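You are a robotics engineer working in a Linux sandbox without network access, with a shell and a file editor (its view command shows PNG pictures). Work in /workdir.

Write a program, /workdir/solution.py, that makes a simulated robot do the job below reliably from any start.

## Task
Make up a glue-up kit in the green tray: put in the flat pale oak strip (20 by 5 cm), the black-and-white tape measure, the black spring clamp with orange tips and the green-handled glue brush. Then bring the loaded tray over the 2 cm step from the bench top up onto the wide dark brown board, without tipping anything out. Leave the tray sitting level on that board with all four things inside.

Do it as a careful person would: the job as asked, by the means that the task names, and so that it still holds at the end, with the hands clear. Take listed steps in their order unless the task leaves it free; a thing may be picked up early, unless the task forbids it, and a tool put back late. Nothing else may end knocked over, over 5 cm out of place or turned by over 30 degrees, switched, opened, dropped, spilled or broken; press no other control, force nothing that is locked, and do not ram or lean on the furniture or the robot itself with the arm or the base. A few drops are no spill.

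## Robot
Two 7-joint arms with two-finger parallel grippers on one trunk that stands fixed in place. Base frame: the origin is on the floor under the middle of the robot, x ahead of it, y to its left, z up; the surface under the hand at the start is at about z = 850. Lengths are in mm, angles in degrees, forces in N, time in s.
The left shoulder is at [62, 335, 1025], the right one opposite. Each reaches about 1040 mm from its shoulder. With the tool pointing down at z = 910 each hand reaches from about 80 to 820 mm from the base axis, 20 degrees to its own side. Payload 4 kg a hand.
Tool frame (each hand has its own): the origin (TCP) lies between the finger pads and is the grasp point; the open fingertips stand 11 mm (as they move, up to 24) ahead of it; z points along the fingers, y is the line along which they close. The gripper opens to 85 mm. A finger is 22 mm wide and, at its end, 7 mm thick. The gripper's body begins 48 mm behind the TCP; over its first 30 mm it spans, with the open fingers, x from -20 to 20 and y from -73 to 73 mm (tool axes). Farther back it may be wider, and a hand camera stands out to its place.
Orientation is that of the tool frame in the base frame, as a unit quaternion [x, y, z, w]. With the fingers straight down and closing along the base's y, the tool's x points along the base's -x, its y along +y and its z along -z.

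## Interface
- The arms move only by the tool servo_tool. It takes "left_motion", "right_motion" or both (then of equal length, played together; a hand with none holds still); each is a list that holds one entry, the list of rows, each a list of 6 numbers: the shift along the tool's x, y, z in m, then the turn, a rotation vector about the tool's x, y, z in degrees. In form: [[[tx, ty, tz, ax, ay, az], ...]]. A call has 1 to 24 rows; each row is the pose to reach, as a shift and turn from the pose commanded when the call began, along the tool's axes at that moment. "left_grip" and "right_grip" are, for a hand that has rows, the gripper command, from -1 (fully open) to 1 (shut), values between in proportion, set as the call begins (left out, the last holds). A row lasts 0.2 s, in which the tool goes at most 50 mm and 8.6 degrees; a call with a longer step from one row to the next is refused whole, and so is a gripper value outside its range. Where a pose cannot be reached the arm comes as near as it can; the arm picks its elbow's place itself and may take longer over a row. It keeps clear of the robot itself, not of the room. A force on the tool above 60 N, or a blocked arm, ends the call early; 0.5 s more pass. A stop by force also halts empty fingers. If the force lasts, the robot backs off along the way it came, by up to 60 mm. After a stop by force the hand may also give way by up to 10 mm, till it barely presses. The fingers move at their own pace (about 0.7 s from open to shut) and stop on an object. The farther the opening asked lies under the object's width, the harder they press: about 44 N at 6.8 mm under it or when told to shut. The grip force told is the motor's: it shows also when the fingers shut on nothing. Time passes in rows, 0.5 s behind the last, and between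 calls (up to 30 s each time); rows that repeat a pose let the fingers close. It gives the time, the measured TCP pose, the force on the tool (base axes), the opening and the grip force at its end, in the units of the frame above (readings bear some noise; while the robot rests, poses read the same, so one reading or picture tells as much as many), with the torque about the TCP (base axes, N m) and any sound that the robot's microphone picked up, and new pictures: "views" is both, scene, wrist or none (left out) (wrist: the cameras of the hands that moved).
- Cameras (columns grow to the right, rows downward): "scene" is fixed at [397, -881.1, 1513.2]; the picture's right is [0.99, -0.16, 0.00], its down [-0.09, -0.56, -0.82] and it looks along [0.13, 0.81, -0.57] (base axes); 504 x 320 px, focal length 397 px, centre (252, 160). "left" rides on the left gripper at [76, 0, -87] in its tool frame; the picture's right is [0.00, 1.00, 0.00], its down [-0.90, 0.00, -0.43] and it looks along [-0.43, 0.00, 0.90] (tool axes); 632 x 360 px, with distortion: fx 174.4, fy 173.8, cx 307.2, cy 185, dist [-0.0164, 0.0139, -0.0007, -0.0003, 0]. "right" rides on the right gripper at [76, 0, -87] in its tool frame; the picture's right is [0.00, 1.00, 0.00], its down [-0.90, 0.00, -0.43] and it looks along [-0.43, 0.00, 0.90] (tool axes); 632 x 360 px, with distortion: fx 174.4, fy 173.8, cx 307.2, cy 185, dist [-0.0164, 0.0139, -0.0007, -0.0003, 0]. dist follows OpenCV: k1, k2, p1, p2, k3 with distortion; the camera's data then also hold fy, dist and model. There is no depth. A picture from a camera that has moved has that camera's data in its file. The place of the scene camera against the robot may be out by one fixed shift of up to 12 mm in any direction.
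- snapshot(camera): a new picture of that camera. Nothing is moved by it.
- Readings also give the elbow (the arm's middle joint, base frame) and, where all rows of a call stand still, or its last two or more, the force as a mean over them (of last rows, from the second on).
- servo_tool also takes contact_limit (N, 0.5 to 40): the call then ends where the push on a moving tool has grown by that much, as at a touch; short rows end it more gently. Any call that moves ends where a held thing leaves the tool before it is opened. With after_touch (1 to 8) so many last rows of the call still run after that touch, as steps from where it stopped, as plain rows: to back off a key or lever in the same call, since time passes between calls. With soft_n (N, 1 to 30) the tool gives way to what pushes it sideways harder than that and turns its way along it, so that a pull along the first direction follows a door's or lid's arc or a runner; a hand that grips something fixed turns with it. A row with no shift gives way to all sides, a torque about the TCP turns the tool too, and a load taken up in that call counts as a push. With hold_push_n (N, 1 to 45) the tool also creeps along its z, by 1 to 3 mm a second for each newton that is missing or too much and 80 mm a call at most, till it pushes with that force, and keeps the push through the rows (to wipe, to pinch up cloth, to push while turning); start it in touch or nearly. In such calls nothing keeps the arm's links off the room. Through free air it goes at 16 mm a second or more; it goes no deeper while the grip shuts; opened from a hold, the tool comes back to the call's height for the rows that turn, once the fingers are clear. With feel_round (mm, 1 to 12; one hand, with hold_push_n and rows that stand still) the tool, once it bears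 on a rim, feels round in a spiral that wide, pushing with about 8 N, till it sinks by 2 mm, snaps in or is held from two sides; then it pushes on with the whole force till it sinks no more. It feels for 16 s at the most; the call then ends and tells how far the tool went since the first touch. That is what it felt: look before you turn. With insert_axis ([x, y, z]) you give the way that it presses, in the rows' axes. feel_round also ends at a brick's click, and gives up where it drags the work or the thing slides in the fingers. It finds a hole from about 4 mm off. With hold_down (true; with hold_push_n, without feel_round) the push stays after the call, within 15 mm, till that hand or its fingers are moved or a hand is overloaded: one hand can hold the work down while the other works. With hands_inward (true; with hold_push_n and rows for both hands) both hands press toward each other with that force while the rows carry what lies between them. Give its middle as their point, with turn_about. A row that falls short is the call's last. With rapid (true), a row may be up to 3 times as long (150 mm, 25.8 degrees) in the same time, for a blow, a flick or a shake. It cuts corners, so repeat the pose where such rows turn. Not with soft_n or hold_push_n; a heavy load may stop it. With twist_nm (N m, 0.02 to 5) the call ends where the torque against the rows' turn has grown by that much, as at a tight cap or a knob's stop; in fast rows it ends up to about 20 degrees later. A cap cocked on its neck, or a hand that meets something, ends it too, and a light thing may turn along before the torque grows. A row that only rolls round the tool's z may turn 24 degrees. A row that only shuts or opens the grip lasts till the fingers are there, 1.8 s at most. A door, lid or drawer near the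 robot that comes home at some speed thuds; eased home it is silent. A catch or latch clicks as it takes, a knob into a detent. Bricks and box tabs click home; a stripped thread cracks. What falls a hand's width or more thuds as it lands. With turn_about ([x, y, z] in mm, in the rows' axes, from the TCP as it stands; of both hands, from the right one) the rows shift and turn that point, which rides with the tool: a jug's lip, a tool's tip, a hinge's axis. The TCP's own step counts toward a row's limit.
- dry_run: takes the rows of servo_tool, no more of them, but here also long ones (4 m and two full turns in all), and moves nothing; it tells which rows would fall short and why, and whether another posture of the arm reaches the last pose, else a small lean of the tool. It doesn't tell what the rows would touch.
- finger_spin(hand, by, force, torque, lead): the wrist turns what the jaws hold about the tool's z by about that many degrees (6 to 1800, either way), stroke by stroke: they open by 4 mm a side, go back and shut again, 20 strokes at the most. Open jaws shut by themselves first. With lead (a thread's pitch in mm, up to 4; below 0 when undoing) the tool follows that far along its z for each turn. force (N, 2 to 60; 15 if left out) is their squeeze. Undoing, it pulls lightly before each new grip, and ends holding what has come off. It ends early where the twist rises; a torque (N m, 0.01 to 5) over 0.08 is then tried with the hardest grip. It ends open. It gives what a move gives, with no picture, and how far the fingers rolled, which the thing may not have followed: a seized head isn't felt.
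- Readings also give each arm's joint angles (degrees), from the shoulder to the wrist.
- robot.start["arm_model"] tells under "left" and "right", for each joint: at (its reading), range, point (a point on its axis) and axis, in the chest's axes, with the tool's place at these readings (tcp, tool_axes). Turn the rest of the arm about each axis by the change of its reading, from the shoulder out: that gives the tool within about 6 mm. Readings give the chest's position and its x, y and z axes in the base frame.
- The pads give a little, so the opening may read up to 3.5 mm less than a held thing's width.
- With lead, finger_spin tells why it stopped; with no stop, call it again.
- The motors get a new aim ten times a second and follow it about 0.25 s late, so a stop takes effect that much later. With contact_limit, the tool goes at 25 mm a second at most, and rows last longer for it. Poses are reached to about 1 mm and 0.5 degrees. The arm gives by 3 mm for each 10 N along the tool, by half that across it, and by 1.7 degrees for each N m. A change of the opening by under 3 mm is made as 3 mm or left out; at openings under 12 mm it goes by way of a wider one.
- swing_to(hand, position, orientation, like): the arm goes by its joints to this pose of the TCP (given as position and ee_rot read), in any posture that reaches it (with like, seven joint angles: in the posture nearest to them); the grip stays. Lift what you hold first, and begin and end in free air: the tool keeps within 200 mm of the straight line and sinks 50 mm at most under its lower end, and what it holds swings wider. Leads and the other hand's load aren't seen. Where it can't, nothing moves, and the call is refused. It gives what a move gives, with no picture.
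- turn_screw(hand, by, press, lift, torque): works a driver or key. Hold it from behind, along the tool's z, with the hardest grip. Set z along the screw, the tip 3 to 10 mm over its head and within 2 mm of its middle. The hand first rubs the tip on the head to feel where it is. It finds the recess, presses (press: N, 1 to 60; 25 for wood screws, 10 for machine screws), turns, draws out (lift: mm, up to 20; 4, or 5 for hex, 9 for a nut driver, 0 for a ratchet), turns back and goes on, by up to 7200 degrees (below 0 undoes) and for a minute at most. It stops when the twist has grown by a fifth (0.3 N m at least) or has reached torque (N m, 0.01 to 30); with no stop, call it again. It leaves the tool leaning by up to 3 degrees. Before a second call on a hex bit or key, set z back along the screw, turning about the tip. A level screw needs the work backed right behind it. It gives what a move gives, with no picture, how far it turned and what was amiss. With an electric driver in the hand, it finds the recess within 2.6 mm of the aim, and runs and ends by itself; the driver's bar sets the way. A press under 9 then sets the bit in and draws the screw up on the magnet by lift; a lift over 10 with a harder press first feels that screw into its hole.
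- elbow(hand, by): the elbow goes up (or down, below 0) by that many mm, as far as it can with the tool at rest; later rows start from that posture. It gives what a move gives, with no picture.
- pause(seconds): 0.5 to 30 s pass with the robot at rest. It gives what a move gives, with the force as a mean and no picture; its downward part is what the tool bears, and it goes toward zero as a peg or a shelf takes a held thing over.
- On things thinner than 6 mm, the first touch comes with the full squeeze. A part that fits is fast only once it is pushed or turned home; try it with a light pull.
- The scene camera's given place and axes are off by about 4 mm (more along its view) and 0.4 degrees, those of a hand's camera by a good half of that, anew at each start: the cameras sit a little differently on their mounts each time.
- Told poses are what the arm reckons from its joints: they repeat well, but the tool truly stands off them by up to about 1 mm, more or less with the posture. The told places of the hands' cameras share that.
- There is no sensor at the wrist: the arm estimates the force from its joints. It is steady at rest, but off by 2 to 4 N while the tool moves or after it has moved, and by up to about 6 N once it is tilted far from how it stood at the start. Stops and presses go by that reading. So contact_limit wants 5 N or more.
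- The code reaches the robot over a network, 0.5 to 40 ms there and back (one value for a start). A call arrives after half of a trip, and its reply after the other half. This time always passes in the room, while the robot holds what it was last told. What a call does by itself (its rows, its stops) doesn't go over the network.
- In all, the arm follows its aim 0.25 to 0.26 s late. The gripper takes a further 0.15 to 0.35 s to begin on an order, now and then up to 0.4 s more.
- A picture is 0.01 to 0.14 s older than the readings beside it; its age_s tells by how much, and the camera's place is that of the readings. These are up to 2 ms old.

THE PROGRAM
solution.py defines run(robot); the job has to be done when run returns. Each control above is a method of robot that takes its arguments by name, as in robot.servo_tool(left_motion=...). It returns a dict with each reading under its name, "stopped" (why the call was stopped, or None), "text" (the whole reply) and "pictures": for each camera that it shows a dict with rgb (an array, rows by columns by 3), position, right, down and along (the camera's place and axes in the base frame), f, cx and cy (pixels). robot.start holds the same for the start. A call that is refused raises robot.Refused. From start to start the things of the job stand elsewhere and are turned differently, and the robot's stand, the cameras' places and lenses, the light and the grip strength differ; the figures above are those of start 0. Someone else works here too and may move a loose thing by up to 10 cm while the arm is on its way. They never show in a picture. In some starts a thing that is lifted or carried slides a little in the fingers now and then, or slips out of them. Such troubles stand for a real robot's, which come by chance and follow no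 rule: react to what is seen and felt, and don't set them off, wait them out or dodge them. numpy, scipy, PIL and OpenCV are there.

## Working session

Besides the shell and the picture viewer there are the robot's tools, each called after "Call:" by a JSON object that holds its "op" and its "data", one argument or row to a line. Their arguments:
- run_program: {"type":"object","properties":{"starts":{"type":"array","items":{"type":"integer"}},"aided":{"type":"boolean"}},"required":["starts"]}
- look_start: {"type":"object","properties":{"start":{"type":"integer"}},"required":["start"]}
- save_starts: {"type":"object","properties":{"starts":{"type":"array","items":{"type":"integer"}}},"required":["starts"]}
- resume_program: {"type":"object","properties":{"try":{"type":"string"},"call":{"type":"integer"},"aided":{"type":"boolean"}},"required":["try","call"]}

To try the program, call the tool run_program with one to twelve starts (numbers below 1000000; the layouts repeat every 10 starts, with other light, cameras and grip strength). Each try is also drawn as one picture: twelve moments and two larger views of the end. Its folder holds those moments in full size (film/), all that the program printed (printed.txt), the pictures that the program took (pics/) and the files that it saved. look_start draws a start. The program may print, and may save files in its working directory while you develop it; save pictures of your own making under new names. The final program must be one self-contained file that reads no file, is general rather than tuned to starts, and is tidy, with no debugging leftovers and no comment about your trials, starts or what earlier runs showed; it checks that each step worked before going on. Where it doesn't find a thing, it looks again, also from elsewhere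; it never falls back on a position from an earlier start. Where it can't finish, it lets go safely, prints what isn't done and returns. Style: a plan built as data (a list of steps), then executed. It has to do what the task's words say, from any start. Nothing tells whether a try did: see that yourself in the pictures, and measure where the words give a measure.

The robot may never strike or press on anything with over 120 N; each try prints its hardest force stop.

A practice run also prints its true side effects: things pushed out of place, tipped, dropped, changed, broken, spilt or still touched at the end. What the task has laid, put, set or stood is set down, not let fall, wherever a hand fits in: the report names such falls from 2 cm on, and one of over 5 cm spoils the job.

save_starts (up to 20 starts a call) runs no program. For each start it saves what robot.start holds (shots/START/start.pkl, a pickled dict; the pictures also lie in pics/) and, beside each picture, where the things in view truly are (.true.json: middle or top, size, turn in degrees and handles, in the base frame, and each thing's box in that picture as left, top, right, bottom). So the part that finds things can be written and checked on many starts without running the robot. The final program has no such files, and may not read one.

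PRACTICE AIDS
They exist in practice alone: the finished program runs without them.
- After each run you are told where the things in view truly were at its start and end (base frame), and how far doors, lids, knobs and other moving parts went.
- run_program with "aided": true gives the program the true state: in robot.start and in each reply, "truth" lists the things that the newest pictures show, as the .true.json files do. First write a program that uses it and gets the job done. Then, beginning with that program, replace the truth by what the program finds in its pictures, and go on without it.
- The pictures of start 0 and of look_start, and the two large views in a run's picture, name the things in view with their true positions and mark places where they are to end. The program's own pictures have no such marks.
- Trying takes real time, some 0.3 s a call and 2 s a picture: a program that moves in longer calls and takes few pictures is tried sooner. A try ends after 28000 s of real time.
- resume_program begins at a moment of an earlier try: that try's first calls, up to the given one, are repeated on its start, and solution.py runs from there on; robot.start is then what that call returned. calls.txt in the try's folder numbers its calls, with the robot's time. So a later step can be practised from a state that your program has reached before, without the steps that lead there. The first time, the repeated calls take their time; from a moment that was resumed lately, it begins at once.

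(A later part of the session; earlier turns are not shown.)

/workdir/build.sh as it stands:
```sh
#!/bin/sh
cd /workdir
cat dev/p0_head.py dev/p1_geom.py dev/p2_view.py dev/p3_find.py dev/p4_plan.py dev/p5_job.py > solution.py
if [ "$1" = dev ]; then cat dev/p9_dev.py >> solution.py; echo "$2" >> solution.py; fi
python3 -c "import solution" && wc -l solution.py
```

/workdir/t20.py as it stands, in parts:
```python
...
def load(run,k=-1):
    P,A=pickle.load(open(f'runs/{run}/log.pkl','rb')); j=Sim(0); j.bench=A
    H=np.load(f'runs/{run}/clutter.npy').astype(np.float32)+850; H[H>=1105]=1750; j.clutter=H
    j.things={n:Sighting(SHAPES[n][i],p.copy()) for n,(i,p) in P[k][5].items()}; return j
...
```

Call:
{"op": "run_program", "data": {
  "starts": [420,421,422,423,424,425,426,427,428,429],
  "aided": true
}}

```text
start 420: the program ran to its end; ended at 652 s after 311 calls; force stops 0; side effects: none; picture: runs/052_start420/film.png
truly, at the start (base frame, mm): oak offcut middle [599.0, 201.0, 859.0], turned 5.0 degrees; green order tray middle [390.0, -154.0, 875.0], turned -1.0 degrees; glue brush middle [444.0, 323.0, 856.0], turned -166.0 degrees; spring clamp middle [299.0, 115.0, 862.0], turned -103.0 degrees; tape measure middle [735.0, -44.0, 883.0], turned 168.0 degrees; short walnut board middle [850.0, -275.0, 861.0], turned -160.0 degrees; pencil middle [430.0, 16.0, 928.0], turned -120.0 degrees; pencil middle [458.0, 16.0, 928.0], turned -60.0 degrees; pencil middle [416.0, 39.0, 928.0], turned 180.0 degrees; pencil middle [472.0, 39.0, 928.0], turned 0.0 degrees; pencil middle [430.0, 62.0, 928.0], turned 120.0 degrees; pencil middle [458.0, 62.0, 928.0], turned 60.0 degrees; pencil cup middle [444.0, 39.0, 893.0], turned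 0.0 degrees; g clamp middle [620.0, 100.0, 863.0], turned 25.0 degrees
truly, at the end (base frame, mm): oak offcut middle [864.0, -326.0, 885.0], turned -160.0 degrees; green order tray middle [850.0, -276.0, 897.0], turned -160.0 degrees; glue brush middle [863.0, -320.0, 900.0], turned -160.0 degrees; spring clamp middle [869.0, -221.0, 888.0], turned 21.0 degrees; tape measure middle [768.0, -272.0, 892.0], turned 6.0 degrees; short walnut board middle [850.0, -275.0, 861.0], turned -160.0 degrees
Setback while trying to put the oak strip in the tray: injected drop
Setback while trying to put the tape measure in the tray: injected drop
Setback while trying to put the spring clamp in the tray: injected drop
Setback while trying to put the glue brush in the tray: injected drop
Setback while trying to bring the tray up onto the board: injected drop
Done: the tray stands on the board with all four things in it.

start 421: the program ran to its end; ended at 603 s after 292 calls; force stops 0; side effects: none; picture: runs/052_start421/film.png
truly, at the start (base frame, mm): oak offcut middle [630.0, 277.0, 859.0], turned 5.0 degrees; green order tray middle [577.0, -211.0, 875.0], turned 95.0 degrees; glue brush middle [428.0, 377.0, 856.0], turned -62.0 degrees; spring clamp middle [309.0, 39.0, 862.0], turned -171.0 degrees; tape measure middle [711.0, -17.0, 883.0], turned 33.0 degrees; short walnut board middle [862.0, -70.0, 861.0], turned -85.0 degrees; pencil middle [460.0, 138.0, 928.0], turned 120.0 degrees; pencil middle [446.0, 115.0, 928.0], turned 180.0 degrees; pencil middle [488.0, 138.0, 928.0], turned 60.0 degrees; pencil middle [460.0, 92.0, 928.0], turned -120.0 degrees; pencil middle [502.0, 115.0, 928.0], turned 0.0 degrees; pencil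 middle [488.0, 92.0, 928.0], turned -60.0 degrees; pencil cup middle [474.0, 115.0, 893.0], turned 0.0 degrees; g clamp middle [650.0, 176.0, 863.0], turned 25.0 degrees
truly, at the end (base frame, mm): oak offcut middle [914.0, -63.0, 885.0], turned -78.0 degrees; green order tray middle [863.0, -69.0, 897.0], turned -77.0 degrees; glue brush middle [912.0, -62.0, 900.0], turned 101.0 degrees; spring clamp middle [814.0, -89.0, 888.0], turned 104.0 degrees; tape measure middle [837.0, 21.0, 910.0], turned 6.0 degrees; short walnut board middle [863.0, -70.0, 861.0], turned -85.0 degrees
Setback while trying to put the oak strip in the tray: injected drop
Setback while trying to put the oak strip in the tray: a finger met something on the way to the strip
Setback while trying to put the tape measure in the tray: injected drop
Setback while trying to put the glue brush in the tray: injected drop
Setback while trying to bring the tray up onto the board: injected drop
Done: the tray stands on the board with all four things in it.

start 422: the program ran to its end; ended at 701 s after 327 calls; force stops 0; side effects: none; picture: runs/052_start422/film.png
truly, at the start (base frame, mm): oak offcut middle [630.0, 96.0, 859.0], turned 5.0 degrees; green order tray middle [616.0, -343.0, 875.0], turned 149.0 degrees; glue brush middle [406.0, 217.0, 856.0], turned 132.0 degrees; spring clamp middle [360.0, -12.0, 862.0], turned -100.0 degrees; tape measure middle [682.0, -138.0, 883.0], turned -158.0 degrees; short walnut board middle [950.0, -155.0, 861.0], turned 89.0 degrees; pencil middle [460.0, -43.0, 928.0], turned 120.0 degrees; pencil middle [488.0, -43.0, 928.0], turned 60.0 degrees; pencil middle [446.0, -66.0, 928.0], turned 180.0 degrees;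 pencil middle [502.0, -66.0, 928.0], turned 0.0 degrees; pencil middle [460.0, -89.0, 928.0], turned -120.0 degrees; pencil middle [488.0, -89.0, 928.0], turned -60.0 degrees; pencil cup middle [474.0, -66.0, 893.0], turned 0.0 degrees; g clamp middle [650.0, -5.0, 863.0], turned 25.0 degrees
truly, at the end (base frame, mm): oak offcut middle [990.0, -168.0, 885.0], turned 64.0 degrees; green order tray middle [941.0, -151.0, 897.0], turned 65.0 degrees; glue brush middle [983.0, -168.0, 900.0], turned 65.0 degrees; spring clamp middle [930.0, -173.0, 888.0], turned -117.0 degrees; tape measure middle [954.0, -70.0, 892.0], turned 69.0 degrees; short walnut board middle [950.0, -155.0, 861.0], turned 89.0 degrees
Setback while trying to put the oak strip in the tray: stopped in row 5 (right hand): the held thing left the tool; the commanded pose is now the measured one
Setback while trying to put the oak strip in the tray: injected drop
Setback while trying to put the tape measure in the tray: injected drop
Setback while trying to put the glue brush in the tray: injected drop
Setback while trying to bring the tray up onto the board: injected drop
Done: the tray stands on the board with all four things in it.

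start 423: the program ran to its end; ended at 632 s after 309 calls; force stops 0; side effects: none; picture: runs/052_start423/film.png
truly, at the start (base frame, mm): oak offcut middle [541.0, 443.0, 859.0], turned 102.0 degrees; green order tray middle [527.0, -178.0, 875.0], turned -73.0 degrees; glue brush middle [417.0, 400.0, 856.0], turned 66.0 degrees; spring clamp middle [337.0, 86.0, 862.0], turned 138.0 degrees; tape measure middle [758.0, 30.0, 883.0], turned 88.0 degrees; short walnut board middle [921.0, -41.0, 861.0], turned -101.0 degrees; pencil middle [460.0, 130.0, 928.0], turned 120.0 degrees; pencil middle [446.0, 107.0, 928.0], turned 180.0 degrees; pencil middle [488.0, 130.0, 928.0], turned 60.0 degrees; pencil middle [460.0, 84.0, 928.0], turned -120.0 degrees; pencil middle [502.0, 107.0, 928.0], turned 0.0 degrees; pencil middle [488.0, 84.0, 928.0], turned -60.0 degrees; pencil cup middle [474.0, 107.0, 893.0], turned 0.0 degrees; g clamp middle [650.0, 168.0, 863.0], turned 25.0 degrees
truly, at the end (base frame, mm): oak offcut middle [960.0, -54.0, 885.0], turned -108.0 degrees; green order tray middle [913.0, -35.0, 897.0], turned 72.0 degrees; glue brush middle [956.0, -45.0, 900.0], turned 72.0 degrees; spring clamp middle [901.0, -64.0, 888.0], turned -114.0 degrees; tape measure middle [910.0, 51.0, 909.0], turned 72.0 degrees; short walnut board middle [921.0, -41.0, 861.0], turned -101.0 degrees
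Setback while trying to put the oak strip in the tray: the strip is not to be seen
Setback while trying to put the oak strip in the tray: injected drop
Setback while trying to put the tape measure in the tray: injected drop
Setback while trying to put the spring clamp in the tray: injected drop
Setback while trying to put the glue brush in the tray: injected drop
Done: the tray stands on the board with all four things in it.

start 424: the program ran to its end; ended at 608 s after 309 calls; force stops 0; side effects: none; picture: runs/052_start424/film.png
truly, at the start (base frame, mm): oak offcut middle [572.0, 360.0, 859.0], turned -105.0 degrees; green order tray middle [361.0, -323.0, 875.0], turned 103.0 degrees; glue brush middle [345.0, 199.0, 856.0], turned -179.0 degrees; spring clamp middle [318.0, -47.0, 862.0], turned 164.0 degrees; tape measure middle [532.0, -117.0, 883.0], turned 88.0 degrees; short walnut board middle [843.0, -365.0, 861.0], turned -179.0 degrees; pencil middle [463.0, 12.0, 928.0], turned 120.0 degrees; pencil middle [491.0, 12.0, 928.0], turned 60.0 degrees; pencil middle [449.0, -11.0, 928.0], turned 180.0 degrees; pencil middle [505.0, -11.0, 928.0], turned 0.0 degrees; pencil middle [463.0, -34.0, 928.0], turned -120.0 degrees; pencil middle [491.0, -34.0, 928.0], turned -60.0 degrees; pencil cup middle [477.0, -11.0, 893.0], turned 0.0 degrees; g clamp middle [653.0, 50.0, 863.0], turned 25.0 degrees
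truly, at the end (base frame, mm): oak offcut middle [843.0, -420.0, 885.0], turned 2.0 degrees; green order tray middle [841.0, -368.0, 897.0], turned -178.0 degrees; glue brush middle [842.0, -414.0, 902.0], turned 2.0 degrees; spring clamp middle [869.0, -324.0, 888.0], turned 2.0 degrees; tape measure middle [764.0, -366.0, 910.0], turned 87.0 degrees; short walnut board middle [843.0, -365.0, 861.0], turned -179.0 degrees
Setback while trying to put the oak strip in the tray: injected drop
Setback while trying to put the tape measure in the tray: injected drop
Setback while trying to put the tape measure in the tray: the tape is not to be seen
Setback while trying to put the glue brush in the tray: injected drop
Setback while trying to bring the tray up onto the board: injected drop
Done: the tray stands on the board with all four things in it.

start 425: the program ran to its end; ended at 566 s after 288 calls; force stops 0; side effects: none; picture: runs/052_start425/film.png
truly, at the start (base frame, mm): oak offcut middle [575.0, 372.0, 859.0], turned 90.0 degrees; green order tray middle [381.0, -197.0, 875.0], turned 106.0 degrees; glue brush middle [374.0, 329.0, 856.0], turned -152.0 degrees; spring clamp middle [312.0, 153.0, 862.0], turned 55.0 degrees; tape measure middle [588.0, -70.0, 883.0], turned -127.0 degrees; short walnut board middle [843.0, -208.0, 861.0], turned -105.0 degrees; pencil middle [510.0, 113.0, 928.0], turned 120.0 degrees; pencil middle [496.0, 90.0, 928.0], turned 180.0 degrees; pencil middle [510.0, 67.0, 928.0], turned -120.0 degrees; pencil middle [538.0, 113.0, 928.0], turned 60.0 degrees; pencil middle [538.0, 67.0, 928.0], turned -60.0 degrees; pencil middle [552.0, 90.0, 928.0], turned 0.0 degrees; pencil cup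 middle [524.0, 90.0, 893.0], turned 0.0 degrees; g clamp middle [700.0, 150.0, 863.0], turned 25.0 degrees
truly, at the end (base frame, mm): oak offcut middle [899.0, -223.0, 885.0], turned 75.0 degrees; green order tray middle [850.0, -209.0, 897.0], turned 75.0 degrees; glue brush middle [893.0, -216.0, 900.0], turned 77.0 degrees; spring clamp middle [798.0, -223.0, 888.0], turned 75.0 degrees; tape measure middle [848.0, -127.0, 909.0], turned 164.0 degrees; short walnut board middle [843.0, -208.0, 861.0], turned -105.0 degrees
Setback while trying to put the oak strip in the tray: injected drop
Setback while trying to put the oak strip in the tray: stopped in row 6 (right hand): the held thing left the tool; the commanded pose is now the measured one
Setback while trying to put the tape measure in the tray: injected drop
Setback while trying to put the spring clamp in the tray: injected drop
Setback while trying to bring the tray up onto the board: injected drop
Done: the tray stands on the board with all four things in it.

start 426: the program ran to its end; ended at 508 s after 225 calls; force stops 0; side effects: none; picture: runs/052_start426/film.png
truly, at the start (base frame, mm): oak offcut middle [680.0, 272.0, 859.0], turned 5.0 degrees; green order tray middle [435.0, -234.0, 875.0], turned -117.0 degrees; glue brush middle [382.0, 269.0, 856.0], turned 43.0 degrees; spring clamp middle [265.0, 106.0, 864.0], turned -63.0 degrees; tape measure middle [582.0, -3.0, 883.0], turned 4.0 degrees; short walnut board middle [908.0, -163.0, 861.0], turned 11.0 degrees; pencil middle [496.0, 111.0, 928.0], turned 180.0 degrees; pencil middle [510.0, 134.0, 928.0], turned 120.0 degrees; pencil middle [510.0, 88.0, 928.0], turned -120.0 degrees; pencil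 middle [538.0, 134.0, 928.0], turned 60.0 degrees; pencil middle [538.0, 88.0, 928.0], turned -60.0 degrees; pencil middle [552.0, 111.0, 928.0], turned 0.0 degrees; pencil cup middle [524.0, 111.0, 893.0], turned 0.0 degrees; g clamp middle [700.0, 172.0, 863.0], turned 25.0 degrees
truly, at the end (base frame, mm): oak offcut middle [903.0, -116.0, 885.0], turned 10.0 degrees; green order tray middle [914.0, -166.0, 897.0], turned -170.0 degrees; glue brush middle [905.0, -122.0, 900.0], turned -170.0 degrees; spring clamp middle [951.0, -208.0, 888.0], turned -168.0 degrees; tape measure middle [841.0, -204.0, 909.0], turned 100.0 degrees; short walnut board middle [908.0, -163.0, 861.0], turned 11.0 degrees
Setback while trying to put the oak strip in the tray: a finger met something on the way to the strip
Setback while trying to put the oak strip in the tray: injected drop
Done: the tray stands on the board with all four things in it.

start 427: the program ran to its end; ended at 636 s after 318 calls; force stops 0; side effects: none; picture: runs/052_start427/film.png
truly, at the start (base frame, mm): oak offcut middle [630.0, 316.0, 859.0], turned 102.0 degrees; green order tray middle [450.0, -274.0, 875.0], turned 97.0 degrees; glue brush middle [417.0, 321.0, 856.0], turned 148.0 degrees; spring clamp middle [379.0, 107.0, 862.0], turned 33.0 degrees; tape measure middle [654.0, -110.0, 883.0], turned -7.0 degrees; short walnut board middle [888.0, -234.0, 861.0], turned 112.0 degrees; pencil middle [496.0, 50.0, 928.0], turned 180.0 degrees; pencil middle [510.0, 73.0, 928.0], turned 120.0 degrees; pencil middle [510.0, 27.0, 928.0], turned -120.0 degrees; pencil middle [538.0, 73.0, 928.0], turned 60.0 degrees; pencil middle [538.0, 27.0, 928.0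], turned -60.0 degrees; pencil middle [552.0, 50.0, 928.0], turned 0.0 degrees; pencil cup middle [524.0, 50.0, 893.0], turned 0.0 degrees
truly, at the end (base frame, mm): oak offcut middle [931.0, -215.0, 885.0], turned 122.0 degrees; green order tray middle [894.0, -238.0, 897.0], turned 120.0 degrees; glue brush middle [927.0, -209.0, 900.0], turned -55.0 degrees; spring clamp middle [888.0, -257.0, 888.0], turned -63.0 degrees; tape measure middle [812.0, -176.0, 909.0], turned -149.0 degrees; short walnut board middle [892.0, -233.0, 861.0], turned 113.0 degrees
Setback while trying to put the oak strip in the tray: the strip is not to be seen
Setback while trying to put the oak strip in the tray: injected drop
Setback while trying to put the tape measure in the tray: injected drop
Setback while trying to put the glue brush in the tray: injected drop
Setback while trying to put the glue brush in the tray: stopped in row 9 (right hand): the held thing left the tool; the commanded pose is now the measured one
Setback while trying to bring the tray up onto the board: injected drop
Done: the tray stands on the board with all four things in it.

start 428: the program ran to its end; ended at 544 s after 264 calls; force stops 0; side effects: none; picture: runs/052_start428/film.png
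truly, at the start (base frame, mm): oak offcut middle [630.0, 192.0, 859.0], turned 5.0 degrees; green order tray middle [372.0, -146.0, 875.0], turned 92.0 degrees; glue brush middle [494.0, 267.0, 856.0], turned 5.0 degrees; spring clamp middle [347.0, 159.0, 862.0], turned 129.0 degrees; tape measure middle [605.0, -66.0, 883.0], turned 56.0 degrees; short walnut board middle [870.0, -109.0, 861.0], turned 88.0 degrees; pencil middle [460.0, 7.0, 928.0], turned -120.0 degrees; pencil middle [488.0, 7.0, 928.0], turned -60.0 degrees; pencil middle [446.0, 30.0, 928.0], turned 180.0 degrees; pencil middle [502.0, 30.0, 928.0], turned 0.0 degrees; pencil middle [460.0, 53.0, 928.0], turned 120.0 degrees; pencil middle [488.0, 53.0, 928.0], turned 60.0 degrees; pencil cup middle [474.0, 30.0, 893.0], turned 0.0 degrees; g clamp middle [650.0, 91.0, 863.0], turned 25.0 degrees
truly, at the end (base frame, mm): oak offcut middle [922.0, -121.0, 885.0], turned -100.0 degrees; green order tray middle [872.0, -111.0, 897.0], turned -100.0 degrees; glue brush middle [915.0, -123.0, 900.0], turned 81.0 degrees; spring clamp middle [872.0, -80.0, 888.0], turned -109.0 degrees; tape measure middle [836.0, -186.0, 909.0], turned -10.0 degrees; short walnut board middle [870.0, -109.0, 861.0], turned 88.0 degrees
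Setback while trying to put the oak strip in the tray: a finger met something on the way to the strip
Setback while trying to put the oak strip in the tray: injected drop
Setback while trying to put the glue brush in the tray: injected drop
Setback while trying to bring the tray up onto the board: injected drop
Done: the tray stands on the board with all four things in it.

start 429: the program ran to its end; ended at 592 s after 287 calls; force stops 0; side effects: none; picture: runs/052_start429/film.png
truly, at the start (base frame, mm): oak offcut middle [630.0, 190.0, 859.0], turned 5.0 degrees; green order tray middle [398.0, -217.0, 875.0], turned 27.0 degrees; glue brush middle [330.0, 322.0, 856.0], turned 179.0 degrees; spring clamp middle [265.0, 159.0, 862.0], turned 52.0 degrees; tape measure middle [624.0, -62.0, 883.0], turned 30.0 degrees; short walnut board middle [812.0, -288.0, 861.0], turned -150.0 degrees; pencil middle [460.0, 52.0, 928.0], turned 120.0 degrees; pencil middle [446.0, 29.0, 928.0], turned 180.0 degrees; pencil middle [488.0, 52.0, 928.0], turned 60.0 degrees; pencil middle [460.0, 6.0, 928.0], turned -120.0 degrees; pencil middle [502.0, 29.0, 928.0], turned 0.0 degrees; pencil middle [488.0, 6.0, 928.0], turned -60.0 degrees; pencil cup middle [474.0, 29.0, 893.0], turned 0.0 degrees; g clamp middle [650.0, 90.0, 863.0], turned 25.0 degrees
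truly, at the end (base frame, mm): oak offcut middle [844.0, -332.0, 885.0], turned -152.0 degrees; green order tray middle [817.0, -293.0, 897.0], turned -152.0 degrees; glue brush middle [846.0, -319.0, 900.0], turned 25.0 degrees; spring clamp middle [772.0, -262.0, 888.0], turned 32.0 degrees; tape measure middle [880.0, -231.0, 909.0], turned -61.0 degrees; short walnut board middle [812.0, -288.0, 861.0], turned -150.0 degrees
Setback while trying to put the oak strip in the tray: the strip is not between the fingers as planned
Setback while trying to put the tape measure in the tray: injected drop
Setback while trying to put the spring clamp in the tray: injected drop
Setback while trying to put the spring clamp in the tray: stopped in row 4 (right hand): the held thing left the tool; the commanded pose is now the measured one
Setback while trying to bring the tray up onto the board: injected drop
Done: the tray stands on the board with all four things in it.
```

```bash
cd /workdir && ./build.sh && cp solution.py solution_v8_clean.py && awk 'length>120' solution.py | wc -l; grep -n -i "inject\|pickle\|open(\|truth\|trial run\|start [0-9]" solution.py; python3 -m pyflakes solution.py 2>&1 | head -3
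```

```text
1635 solution.py
0
python3.13: No module named pyflakes
```

Call:
{"op": "run_program", "data": {
  "starts": [51230,62341,73452,84563,95674,106785,217896,328907,439018,540129,651234,762340],
  "aided": false
}}

```text
start 51230: the program ran to its end; ended at 290 s after 147 calls; force stops 0; side effects: none; picture: runs/053_start51230/film.png
truly, at the start (base frame, mm): oak offcut middle [599.0, 201.0, 859.0], turned 5.0 degrees; green order tray middle [390.0, -154.0, 875.0], turned -1.0 degrees; glue brush middle [444.0, 323.0, 856.0], turned -166.0 degrees; spring clamp middle [299.0, 115.0, 862.0], turned -103.0 degrees; tape measure middle [735.0, -44.0, 883.0], turned 168.0 degrees; short walnut board middle [850.0, -275.0, 861.0], turned -160.0 degrees; pencil middle [430.0, 16.0, 928.0], turned -120.0 degrees; pencil middle [458.0, 16.0, 928.0], turned -60.0 degrees; pencil middle [416.0, 39.0, 928.0], turned 180.0 degrees; pencil middle [472.0, 39.0, 928.0], turned 0.0 degrees; pencil middle [430.0, 62.0, 928.0], turned 120.0 degrees; pencil middle [458.0, 62.0, 928.0], turned 60.0 degrees; pencil cup middle [444.0, 39.0, 893.0], turned 0.0 degrees; g clamp middle [620.0, 100.0, 863.0], turned 25.0 degrees
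truly, at the end (base frame, mm): oak offcut middle [877.0, -318.0, 885.0], turned 28.0 degrees; green order tray middle [854.0, -272.0, 897.0], turned -152.0 degrees; glue brush middle [872.0, -313.0, 900.0], turned 28.0 degrees; spring clamp middle [860.0, -267.0, 888.0], turned -154.0 degrees; tape measure middle [762.0, -302.0, 909.0], turned -64.0 degrees; short walnut board middle [850.0, -275.0, 861.0], turned -160.0 degrees
Done: the tray stands on the board with all four things in it.

start 62341: the program ran to its end; ended at 303 s after 148 calls; force stops 0; side effects: none; picture: runs/053_start62341/film.png
truly, at the start (base frame, mm): oak offcut middle [630.0, 277.0, 859.0], turned 5.0 degrees; green order tray middle [577.0, -211.0, 875.0], turned 95.0 degrees; glue brush middle [428.0, 377.0, 856.0], turned -62.0 degrees; spring clamp middle [309.0, 39.0, 862.0], turned -171.0 degrees; tape measure middle [711.0, -17.0, 883.0], turned 33.0 degrees; short walnut board middle [862.0, -70.0, 861.0], turned -85.0 degrees; pencil middle [460.0, 138.0, 928.0], turned 120.0 degrees; pencil middle [446.0, 115.0, 928.0], turned 180.0 degrees; pencil middle [488.0, 138.0, 928.0], turned 60.0 degrees; pencil middle [460.0, 92.0, 928.0], turned -120.0 degrees; pencil middle [502.0, 115.0, 928.0], turned 0.0 degrees; pencil middle [488.0, 92.0, 928.0], turned -60.0 degrees; pencil cup middle [474.0, 115.0, 893.0], turned 0.0 degrees; g clamp middle [650.0, 176.0, 863.0], turned 25.0 degrees
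truly, at the end (base frame, mm): oak offcut middle [914.0, -75.0, 885.0], turned 79.0 degrees; green order tray middle [863.0, -69.0, 897.0], turned -101.0 degrees; glue brush middle [904.0, -77.0, 900.0], turned -101.0 degrees; spring clamp middle [822.0, -36.0, 888.0], turned 77.0 degrees; tape measure middle [824.0, -139.0, 909.0], turned 169.0 degrees; short walnut board middle [862.0, -70.0, 861.0], turned -85.0 degrees
Done: the tray stands on the board with all four things in it.

start 73452: the program ran to its end; ended at 274 s after 145 calls; force stops 0; side effects: none; picture: runs/053_start73452/film.png
truly, at the start (base frame, mm): oak offcut middle [630.0, 96.0, 859.0], turned 5.0 degrees; green order tray middle [616.0, -343.0, 875.0], turned 149.0 degrees; glue brush middle [406.0, 217.0, 856.0], turned 132.0 degrees; spring clamp middle [360.0, -12.0, 862.0], turned -100.0 degrees; tape measure middle [682.0, -138.0, 883.0], turned -158.0 degrees; short walnut board middle [950.0, -155.0, 861.0], turned 89.0 degrees; pencil middle [460.0, -89.0, 928.0], turned -120.0 degrees; pencil middle [488.0, -89.0, 928.0], turned -60.0 degrees; pencil middle [446.0, -66.0, 928.0], turned 180.0 degrees; pencil middle [502.0, -66.0, 928.0], turned 0.0 degrees; pencil middle [460.0, -43.0, 928.0], turned 120.0 degrees; pencil middle [488.0, -43.0, 928.0], turned 60.0 degrees; pencil cup middle [474.0, -66.0, 893.0], turned 0.0 degrees
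truly, at the end (base frame, mm): oak offcut middle [892.0, -138.0, 885.0], turned 66.0 degrees; green order tray middle [940.0, -156.0, 897.0], turned -114.0 degrees; glue brush middle [899.0, -142.0, 900.0], turned -114.0 degrees; spring clamp middle [993.0, -151.0, 889.0], turned -122.0 degrees; tape measure middle [934.0, -236.0, 909.0], turned 155.0 degrees; short walnut board middle [950.0, -155.0, 861.0], turned 89.0 degrees
Done: the tray stands on the board with all four things in it.

start 84563: the program ran to its end; ended at 319 s after 166 calls; force stops 0; side effects: none; picture: runs/053_start84563/film.png
truly, at the start (base frame, mm): oak offcut middle [541.0, 443.0, 859.0], turned 102.0 degrees; green order tray middle [527.0, -178.0, 875.0], turned -73.0 degrees; glue brush middle [417.0, 400.0, 856.0], turned 66.0 degrees; spring clamp middle [337.0, 86.0, 862.0], turned 138.0 degrees; tape measure middle [758.0, 30.0, 883.0], turned 88.0 degrees; short walnut board middle [921.0, -41.0, 861.0], turned -101.0 degrees; pencil middle [460.0, 130.0, 928.0], turned 120.0 degrees; pencil middle [446.0, 107.0, 928.0], turned 180.0 degrees; pencil middle [488.0, 130.0, 928.0], turned 60.0 degrees; pencil middle [460.0, 84.0, 928.0], turned -120.0 degrees; pencil middle [502.0, 107.0, 928.0], turned 0.0 degrees; pencil middle [488.0, 84.0, 928.0], turned -60.0 degrees; pencil cup middle [474.0, 107.0, 893.0], turned 0.0 degrees
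truly, at the end (base frame, mm): oak offcut middle [960.0, -62.0, 885.0], turned 72.0 degrees; green order tray middle [913.0, -40.0, 897.0], turned -108.0 degrees; glue brush middle [955.0, -55.0, 900.0], turned -108.0 degrees; spring clamp middle [862.0, -44.0, 888.0], turned 73.0 degrees; tape measure middle [926.0, 52.0, 909.0], turned -19.0 degrees; short walnut board middle [921.0, -41.0, 861.0], turned -101.0 degrees
Setback while trying to put the spring clamp in the tray: the clamp is not between the fingers as planned
Done: the tray stands on the board with all four things in it.

start 95674: the program ran to its end; ended at 471 s after 217 calls; force stops 0; side effects: none; picture: runs/053_start95674/film.png
truly, at the start (base frame, mm): oak offcut middle [572.0, 360.0, 859.0], turned -105.0 degrees; green order tray middle [361.0, -323.0, 875.0], turned 103.0 degrees; glue brush middle [345.0, 199.0, 856.0], turned -179.0 degrees; spring clamp middle [318.0, -47.0, 862.0], turned 164.0 degrees; tape measure middle [532.0, -117.0, 883.0], turned 88.0 degrees; short walnut board middle [843.0, -365.0, 861.0], turned -179.0 degrees; pencil middle [463.0, 12.0, 928.0], turned 120.0 degrees; pencil middle [449.0, -11.0, 928.0], turned 180.0 degrees; pencil middle [491.0, 12.0, 928.0], turned 60.0 degrees; pencil middle [463.0, -34.0, 928.0], turned -120.0 degrees; pencil middle [505.0, -11.0, 928.0], turned 0.0 degrees; pencil middle [491.0, -34.0, 928.0], turned -60.0 degrees; pencil cup middle [477.0, -11.0, 893.0], turned 0.0 degrees; g clamp middle [653.0, 50.0, 863.0], turned 25.0 degrees
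truly, at the end (base frame, mm): oak offcut middle [842.0, -412.0, 885.0], turned 179.0 degrees; green order tray middle [846.0, -360.0, 897.0], turned -1.0 degrees; glue brush middle [847.0, -403.0, 900.0], turned 0.0 degrees; spring clamp middle [808.0, -313.0, 888.0], turned 0.0 degrees; tape measure middle [924.0, -337.0, 909.0], turned 90.0 degrees; short walnut board middle [843.0, -365.0, 861.0], turned -179.0 degrees
Setback while trying to put the oak strip in the tray: stopped in row 7 (left hand): the held thing left the tool; the commanded pose is now the measured one
Done: the tray stands on the board with all four things in it.

start 106785: the program ran to its end; ended at 428 s after 210 calls; force stops 0; side effects: none; picture: runs/053_start106785/film.png
truly, at the start (base frame, mm): oak offcut middle [575.0, 372.0, 859.0], turned 90.0 degrees; green order tray middle [381.0, -197.0, 875.0], turned 106.0 degrees; glue brush middle [374.0, 329.0, 856.0], turned -152.0 degrees; spring clamp middle [312.0, 153.0, 862.0], turned 55.0 degrees; tape measure middle [588.0, -70.0, 883.0], turned -127.0 degrees; short walnut board middle [843.0, -208.0, 861.0], turned -105.0 degrees; pencil middle [510.0, 113.0, 928.0], turned 120.0 degrees; pencil middle [496.0, 90.0, 928.0], turned 180.0 degrees; pencil middle [538.0, 113.0, 928.0], turned 60.0 degrees; pencil middle [510.0, 67.0, 928.0], turned -120.0 degrees; pencil middle [552.0, 90.0, 928.0], turned 0.0 degrees; pencil middle [538.0, 67.0, 928.0], turned -60.0 degrees; pencil cup middle [524.0, 90.0, 893.0], turned 0.0 degrees; g clamp middle [700.0, 150.0, 863.0], turned 25.0 degrees
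truly, at the end (base frame, mm): oak offcut middle [903.0, -219.0, 885.0], turned 74.0 degrees; green order tray middle [854.0, -202.0, 897.0], turned 74.0 degrees; glue brush middle [898.0, -213.0, 900.0], turned 74.0 degrees; spring clamp middle [861.0, -174.0, 888.0], turned -107.0 degrees; tape measure middle [813.0, -271.0, 909.0], turned 165.0 degrees; short walnut board middle [843.0, -208.0, 861.0], turned -105.0 degrees
Done: the tray stands on the board with all four things in it.

start 217896: the program ran to its end; ended at 324 s after 170 calls; force stops 0; side effects: none; picture: runs/053_start217896/film.png
truly, at the start (base frame, mm): oak offcut middle [680.0, 272.0, 859.0], turned 5.0 degrees; green order tray middle [435.0, -234.0, 875.0], turned -117.0 degrees; glue brush middle [382.0, 269.0, 856.0], turned 43.0 degrees; spring clamp middle [265.0, 106.0, 864.0], turned -63.0 degrees; tape measure middle [582.0, -3.0, 883.0], turned 4.0 degrees; short walnut board middle [908.0, -163.0, 861.0], turned 11.0 degrees; pencil middle [510.0, 88.0, 928.0], turned -120.0 degrees; pencil middle [496.0, 111.0, 928.0], turned 180.0 degrees; pencil middle [538.0, 88.0, 928.0], turned -60.0 degrees; pencil middle [510.0, 134.0, 928.0], turned 120.0 degrees; pencil middle [552.0, 111.0, 928.0], turned 0.0 degrees; pencil middle [538.0, 134.0, 928.0], turned 60.0 degrees; pencil cup middle [524.0, 111.0, 893.0], turned 0.0 degrees
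truly, at the end (base frame, mm): oak offcut middle [927.0, -206.0, 885.0], turned 11.0 degrees; green order tray middle [913.0, -156.0, 897.0], turned 11.0 degrees; glue brush middle [927.0, -199.0, 900.0], turned 11.0 degrees; spring clamp middle [873.0, -119.0, 888.0], turned 11.0 degrees; tape measure middle [983.0, -121.0, 909.0], turned 100.0 degrees; short walnut board middle [908.0, -163.0, 861.0], turned 11.0 degrees
Setback while trying to put the spring clamp in the tray: a finger met something on the way to the clamp
Done: the tray stands on the board with all four things in it.

start 328907: the program ran to its end; ended at 370 s after 196 calls; force stops 0; side effects: none; picture: runs/053_start328907/film.png
truly, at the start (base frame, mm): oak offcut middle [630.0, 316.0, 859.0], turned 102.0 degrees; green order tray middle [450.0, -274.0, 875.0], turned 97.0 degrees; glue brush middle [417.0, 321.0, 856.0], turned 148.0 degrees; spring clamp middle [379.0, 107.0, 862.0], turned 33.0 degrees; tape measure middle [654.0, -110.0, 883.0], turned -7.0 degrees; short walnut board middle [888.0, -234.0, 861.0], turned 112.0 degrees; pencil middle [510.0, 73.0, 928.0], turned 120.0 degrees; pencil middle [496.0, 50.0, 928.0], turned 180.0 degrees; pencil middle [538.0, 73.0, 928.0], turned 60.0 degrees; pencil middle [510.0, 27.0, 928.0], turned -120.0 degrees; pencil middle [552.0, 50.0, 928.0], turned 0.0 degrees; pencil middle [538.0, 27.0, 928.0], turned -60.0 degrees; pencil cup middle [524.0, 50.0, 893.0], turned 0.0 degrees; g clamp middle [700.0, 111.0, 863.0], turned 25.0 degrees
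truly, at the end (base frame, mm): oak offcut middle [923.0, -192.0, 885.0], turned -62.0 degrees; green order tray middle [890.0, -230.0, 897.0], turned -60.0 degrees; glue brush middle [912.0, -195.0, 900.0], turned -62.0 degrees; spring clamp middle [875.0, -227.0, 888.0], turned -63.0 degrees; tape measure middle [817.0, -155.0, 909.0], turned -150.0 degrees; short walnut board middle [888.0, -234.0, 861.0], turned 112.0 degrees
Setback while trying to put the spring clamp in the tray: stopped in row 9 (right hand): the held thing left the tool; the commanded pose is now the measured one
Done: the tray stands on the board with all four things in it.

start 439018: the program ran to its end; ended at 286 s after 145 calls; force stops 0; side effects: none; picture: runs/053_start439018/film.png
truly, at the start (base frame, mm): oak offcut middle [630.0, 192.0, 859.0], turned 5.0 degrees; green order tray middle [372.0, -146.0, 875.0], turned 92.0 degrees; glue brush middle [494.0, 267.0, 856.0], turned 5.0 degrees; spring clamp middle [347.0, 159.0, 862.0], turned 129.0 degrees; tape measure middle [605.0, -66.0, 883.0], turned 56.0 degrees; short walnut board middle [870.0, -109.0, 861.0], turned 88.0 degrees; pencil middle [460.0, 53.0, 928.0], turned 120.0 degrees; pencil middle [488.0, 53.0, 928.0], turned 60.0 degrees; pencil middle [446.0, 30.0, 928.0], turned 180.0 degrees; pencil middle [460.0, 7.0, 928.0], turned -120.0 degrees; pencil middle [502.0, 30.0, 928.0], turned 0.0 degrees; pencil middle [488.0, 7.0, 928.0], turned -60.0 degrees; pencil cup middle [474.0, 30.0, 893.0], turned 0.0 degrees; g clamp middle [650.0, 91.0, 863.0], turned 25.0 degrees
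truly, at the end (base frame, mm): oak offcut middle [910.0, -120.0, 885.0], turned 79.0 degrees; green order tray middle [859.0, -111.0, 897.0], turned 79.0 degrees; glue brush middle [904.0, -120.0, 900.0], turned -101.0 degrees; spring clamp middle [861.0, -82.0, 888.0], turned -106.0 degrees; tape measure middle [824.0, -182.0, 909.0], turned -10.0 degrees; short walnut board middle [870.0, -109.0, 861.0], turned 88.0 degrees
Done: the tray stands on the board with all four things in it.

start 540129: the program ran to its end; ended at 289 s after 145 calls; force stops 0; side effects: none; picture: runs/053_start540129/film.png
truly, at the start (base frame, mm): oak offcut middle [630.0, 190.0, 859.0], turned 5.0 degrees; green order tray middle [398.0, -217.0, 875.0], turned 27.0 degrees; glue brush middle [330.0, 322.0, 856.0], turned 179.0 degrees; spring clamp middle [265.0, 159.0, 862.0], turned 52.0 degrees; tape measure middle [624.0, -62.0, 883.0], turned 30.0 degrees; short walnut board middle [812.0, -288.0, 861.0], turned -150.0 degrees; pencil middle [460.0, 52.0, 928.0], turned 120.0 degrees; pencil middle [446.0, 29.0, 928.0], turned 180.0 degrees; pencil middle [460.0, 6.0, 928.0], turned -120.0 degrees; pencil middle [488.0, 6.0, 928.0], turned -60.0 degrees; pencil middle [488.0, 52.0, 928.0], turned 60.0 degrees; pencil middle [502.0, 29.0, 928.0], turned 0.0 degrees; pencil cup middle [474.0, 29.0, 893.0], turned 0.0 degrees
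truly, at the end (base frame, mm): oak offcut middle [833.0, -333.0, 885.0], turned 30.0 degrees; green order tray middle [808.0, -288.0, 897.0], turned 30.0 degrees; glue brush middle [836.0, -315.0, 900.0], turned 30.0 degrees; spring clamp middle [783.0, -301.0, 888.0], turned -151.0 degrees; tape measure middle [865.0, -231.0, 909.0], turned 119.0 degrees; short walnut board middle [812.0, -288.0, 861.0], turned -150.0 degrees
Done: the tray stands on the board with all four things in it.

start 651234: the program ran to its end; ended at 268 s after 147 calls; force stops 0; side effects: none; picture: runs/053_start651234/film.png
truly, at the start (base frame, mm): oak offcut middle [572.0, 360.0, 859.0], turned -105.0 degrees; green order tray middle [361.0, -323.0, 875.0], turned 103.0 degrees; glue brush middle [345.0, 199.0, 856.0], turned -179.0 degrees; spring clamp middle [318.0, -47.0, 862.0], turned 164.0 degrees; tape measure middle [532.0, -117.0, 883.0], turned 88.0 degrees; short walnut board middle [843.0, -365.0, 861.0], turned -179.0 degrees; pencil middle [463.0, 12.0, 928.0], turned 120.0 degrees; pencil middle [491.0, 12.0, 928.0], turned 60.0 degrees; pencil middle [449.0, -11.0, 928.0], turned 180.0 degrees; pencil middle [505.0, -11.0, 928.0], turned 0.0 degrees; pencil middle [463.0, -34.0, 928.0], turned -120.0 degrees; pencil middle [491.0, -34.0, 928.0], turned -60.0 degrees; pencil cup middle [477.0, -11.0, 893.0], turned 0.0 degrees; g clamp middle [653.0, 50.0, 863.0], turned 25.0 degrees
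truly, at the end (base frame, mm): oak offcut middle [851.0, -423.0, 885.0], turned -178.0 degrees; green order tray middle [851.0, -371.0, 897.0], turned -178.0 degrees; glue brush middle [858.0, -415.0, 900.0], turned -178.0 degrees; spring clamp middle [819.0, -326.0, 888.0], turned 2.0 degrees; tape measure middle [926.0, -348.0, 909.0], turned -88.0 degrees; short walnut board middle [843.0, -365.0, 861.0], turned -179.0 degrees
Done: the tray stands on the board with all four things in it.

start 762340: the program ran to its end; ended at 375 s after 198 calls; force stops 0; side effects: none; picture: runs/053_start762340/film.png
truly, at the start (base frame, mm): oak offcut middle [599.0, 201.0, 859.0], turned 5.0 degrees; green order tray middle [390.0, -154.0, 875.0], turned -1.0 degrees; glue brush middle [444.0, 323.0, 856.0], turned -166.0 degrees; spring clamp middle [299.0, 115.0, 862.0], turned -103.0 degrees; tape measure middle [735.0, -44.0, 883.0], turned 168.0 degrees; short walnut board middle [850.0, -275.0, 861.0], turned -160.0 degrees; pencil middle [430.0, 62.0, 928.0], turned 120.0 degrees; pencil middle [416.0, 39.0, 928.0], turned 180.0 degrees; pencil middle [458.0, 62.0, 928.0], turned 60.0 degrees; pencil middle [430.0, 16.0, 928.0], turned -120.0 degrees; pencil middle [472.0, 39.0, 928.0], turned 0.0 degrees; pencil middle [458.0, 16.0, 928.0], turned -60.0 degrees; pencil cup middle [444.0, 39.0, 893.0], turned 0.0 degrees; g clamp middle [620.0, 100.0, 863.0], turned 25.0 degrees
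truly, at the end (base frame, mm): oak offcut middle [766.0, -261.0, 885.0], turned 20.0 degrees; green order tray middle [780.0, -310.0, 897.0], turned 20.0 degrees; glue brush middle [769.0, -269.0, 900.0], turned 19.0 degrees; spring clamp middle [782.0, -360.0, 888.0], turned -160.0 degrees; tape measure middle [871.0, -294.0, 909.0], turned 111.0 degrees; short walnut board middle [850.0, -275.0, 861.0], turned -160.0 degrees
Setback while trying to put the oak strip in the tray: the strip is not between the fingers as planned
Setback while trying to put the glue brush in the tray: stopped in row 9 (left hand): the held thing left the tool; the commanded pose is now the measured one
Done: the tray stands on the board with all four things in it.
```

```bash
cd /workdir && cmp solution.py solution_v8_clean.py && echo identical && wc -l solution.py && python -c "import ast;ast.parse(open('solution.py').read());print('parses')" && grep -nE "open\(|pickle|INJECT|truth|imwrite|np\.save|np\.load|\.json" solution.py | head; ls runs | grep ^053; ls runs/053_start762340; for d in runs/053_*; do echo "== $d"; cat $d/printed.txt | tail -8; done
```

```text
identical
1635 solution.py
parses
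053_start106785
053_start217896
053_start328907
053_start439018
053_start51230
053_start540129
053_start62341
053_start651234
053_start73452
053_start762340
053_start84563
053_start95674
calls.txt
film
film.png
pics
printed.txt
solution.py
== runs/053_start106785
Done: the tray stands on the board with all four things in it.
== runs/053_start217896
Setback while trying to put the spring clamp in the tray: a finger met something on the way to the clamp
Done: the tray stands on the board with all four things in it.
== runs/053_start328907
Setback while trying to put the spring clamp in the tray: stopped in row 9 (right hand): the held thing left the tool; the commanded pose is now the measured one
Done: the tray stands on the board with all four things in it.
== runs/053_start439018
Done: the tray stands on the board with all four things in it.
== runs/053_start51230
Done: the tray stands on the board with all four things in it.
== runs/053_start540129
Done: the tray stands on the board with all four things in it.
== runs/053_start62341
Done: the tray stands on the board with all four things in it.
== runs/053_start651234
Done: the tray stands on the board with all four things in it.
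== runs/053_start73452
Done: the tray stands on the board with all four things in it.
== runs/053_start762340
Setback while trying to put the oak strip in the tray: the strip is not between the fingers as planned
Setback while trying to put the glue brush in the tray: stopped in row 9 (left hand): the held thing left the tool; the commanded pose is now the measured one
Done: the tray stands on the board with all four things in it.
== runs/053_start84563
Setback while trying to put the spring clamp in the tray: the clamp is not between the fingers as planned
Done: the tray stands on the board with all four things in it.
== runs/053_start95674
Setback while trying to put the oak strip in the tray: stopped in row 7 (left hand): the held thing left the tool; the commanded pose is now the measured one
Done: the tray stands on the board with all four things in it.
```

View /workdir/runs/053_start762340/film.png

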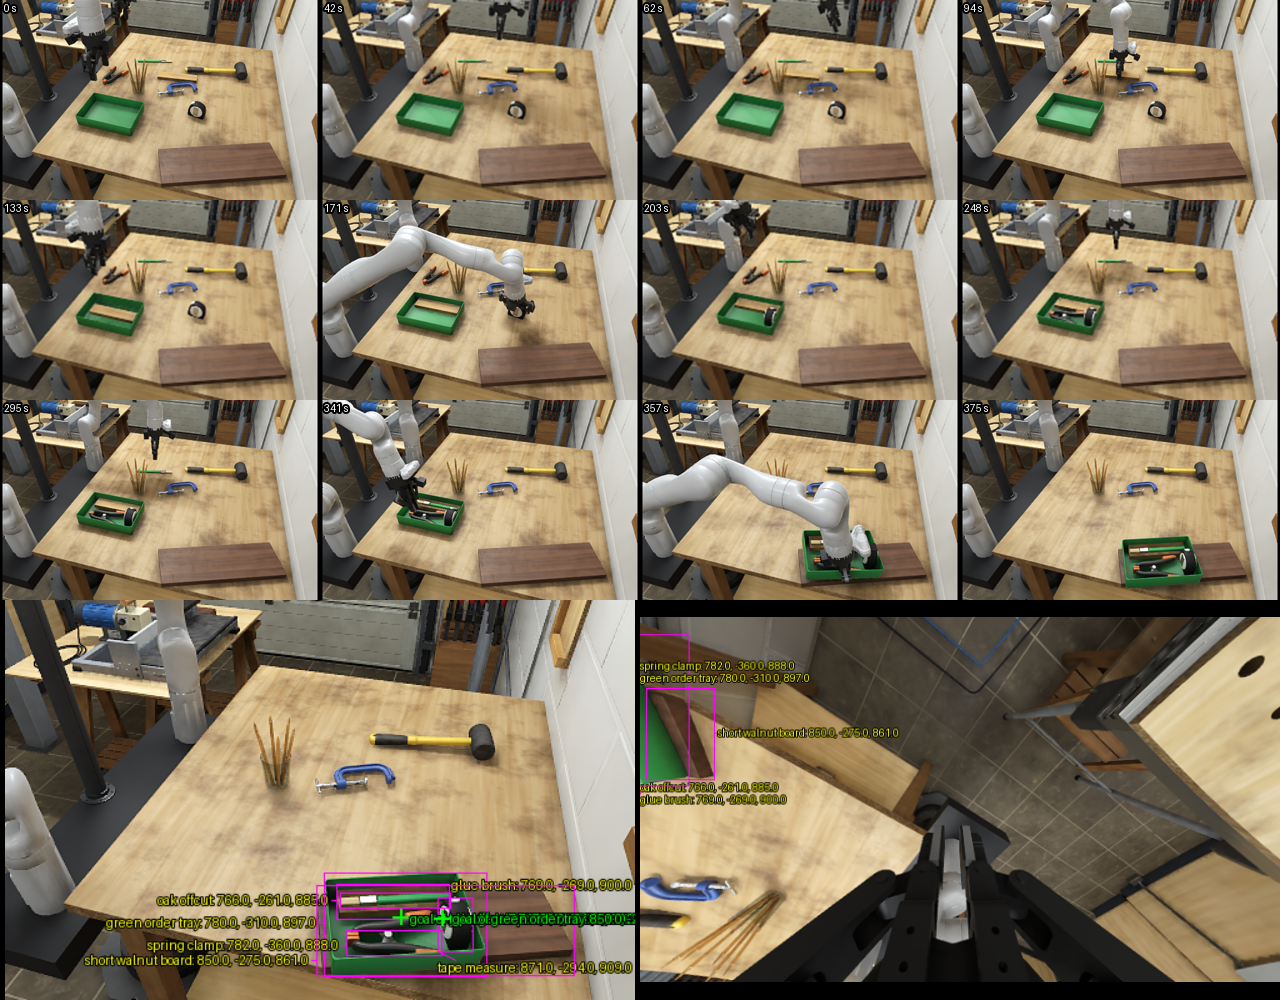

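```bash
cd /workdir && grep -nE "TRAY|BOARD" solution.py | head -60; ls shots | head -30; python - <<'E'
import json,glob
for f in sorted(glob.glob('shots/*/pics/*scene*.true.json'))[:3]:
    d=json.load(open(f))
    it=d if isinstance(d,list) else d.get('things',d)
    for t in it:
        s=json.dumps(t)
        if 'tray' in s or 'board' in s: print(f,s[:400])
E
```

```text
28:TRAY_INSIDE = np.array([117.0, 77.0])   # half its inner length and width
29:TRAY_FLOOR, TRAY_RIM = 3.5, 50.0        # heights over its underside
439:    (u, v), floor = TRAY_INSIDE + 1.5, box((-119, 119), (-79, 79), (0, TRAY_FLOOR))
441:    walls = [bar(a, b, 1.5, (0, TRAY_RIM)) for a, b in zip(ring, ring[1:] + ring[:1])]
444:    return Shape([("green", box((-119.5, 119.5), (-79.5, 79.5), (0, TRAY_RIM)))], 0.33, [floor] + walls, holds,
911:    fits = (np.abs(corners) < TRAY_INSIDE - 2).all((1, 2))
918:    room, depth = obstacles.clearance(sole), tray[2] + TRAY_RIM - places[:, 2]
1111:        return bool((np.abs(place[:2]) < TRAY_INSIDE).all() and place[2] < TRAY_RIM - 5
1112:                    and (np.abs(from_thing(place, thing.shape.corners)[:, :2]) < TRAY_INSIDE + 14).all())
1160:        return [(thing, thing.place[2] + (TRAY_FLOOR if other == "tray" else thing.shape.height))
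1169:        beyond = [(np.abs(corners[corners[:, 2] < TRAY_RIM - 8, :2]) - TRAY_INSIDE).max(1) for corners in pieces]
1313:        return max([self.things["tray"].place[2] + TRAY_RIM + 10, *tops]) + 31
1556:            spots[:, axis] = np.sign(local[axis]) * (np.array([near - 22, TRAY_INSIDE[axis] - squared - 8]) - thicker)
0
1
10
100
101
102
103
104
105
106
107
108
109
11
110
111
112
113
114
115
116
117
118
12
120
121
122
123
124
125
shots/0/pics/000_scene.true.json {"name": "green order tray", "centre": [390.0, -154.0, 875.0], "size": [240.0, 160.0, 50.0], "yaw": -1.0, "tilt": 0, "foot_top_z": [850.0, 900.0], "box": [141, 173, 251, 241]}
shots/0/pics/000_scene.true.json {"name": "short walnut board", "centre": [850.0, -275.0, 861.0], "size": [420.0, 140.0, 22.0], "yaw": -160.0, "tilt": 0, "foot_top_z": [850.0, 872.0], "box": [307, 177, 484, 283]}
shots/1/pics/000_scene.true.json {"name": "green order tray", "centre": [577.0, -211.0, 875.0], "size": [240.0, 160.0, 50.0], "yaw": 95.0, "tilt": 0, "foot_top_z": [850.0, 900.0], "box": [149, 173, 259, 278]}
shots/1/pics/000_scene.true.json {"name": "short walnut board", "centre": [862.0, -70.0, 861.0], "size": [420.0, 140.0, 22.0], "yaw": -85.0, "tilt": 0, "foot_top_z": [850.0, 872.0], "box": [268, 175, 390, 320]}
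shots/10/pics/000_scene.true.json {"name": "green order tray", "centre": [390.0, -154.0, 875.0], "size": [240.0, 160.0, 50.0], "yaw": -1.0, "tilt": 0, "foot_top_z": [850.0, 900.0], "box": [138, 145, 232, 220]}
shots/10/pics/000_scene.true.json {"name": "short walnut board", "centre": [850.0, -275.0, 861.0], "size": [420.0, 140.0, 22.0], "yaw": -160.0, "tilt": 0, "foot_top_z": [850.0, 872.0], "box": [227, 248, 401, 320]}
```

```bash
cd /workdir && ls runs/053_start762340/film; tail -30 runs/053_start762340/calls.txt | cut -c1-220
```

```text
00_0s.png
01_42s.png
02_62s.png
03_94s.png
04_133s.png
05_171s.png
06_203s.png
07_248s.png
08_295s.png
09_341s.png
10_357s.png
11_375s.png
169 324.0 s snapshot
170 327.8 s servo_tool
171 334.0 s swing_to
172 337.9 s swing_to
173 339.9 s servo_tool
174 341.3 s servo_tool
175 341.4 s snapshot
176 341.4 s snapshot
177 342.3 s servo_tool
178 345.6 s servo_tool
179 345.6 s snapshot
180 345.6 s snapshot
181 347.5 s servo_tool
182 349.2 s servo_tool
183 352.8 s servo_tool
184 356.2 s servo_tool
185 356.9 s servo_tool
186 357.0 s snapshot
187 357.0 s snapshot
188 358.0 s servo_tool
189 361.1 s servo_tool
190 362.9 s servo_tool
191 365.2 s servo_tool
192 366.3 s servo_tool
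193 367.3 s servo_tool
194 367.3 s snapshot
195 367.3 s snapshot
196 371.5 s servo_tool
197 374.7 s swing_to
198 374.7 s snapshot
```

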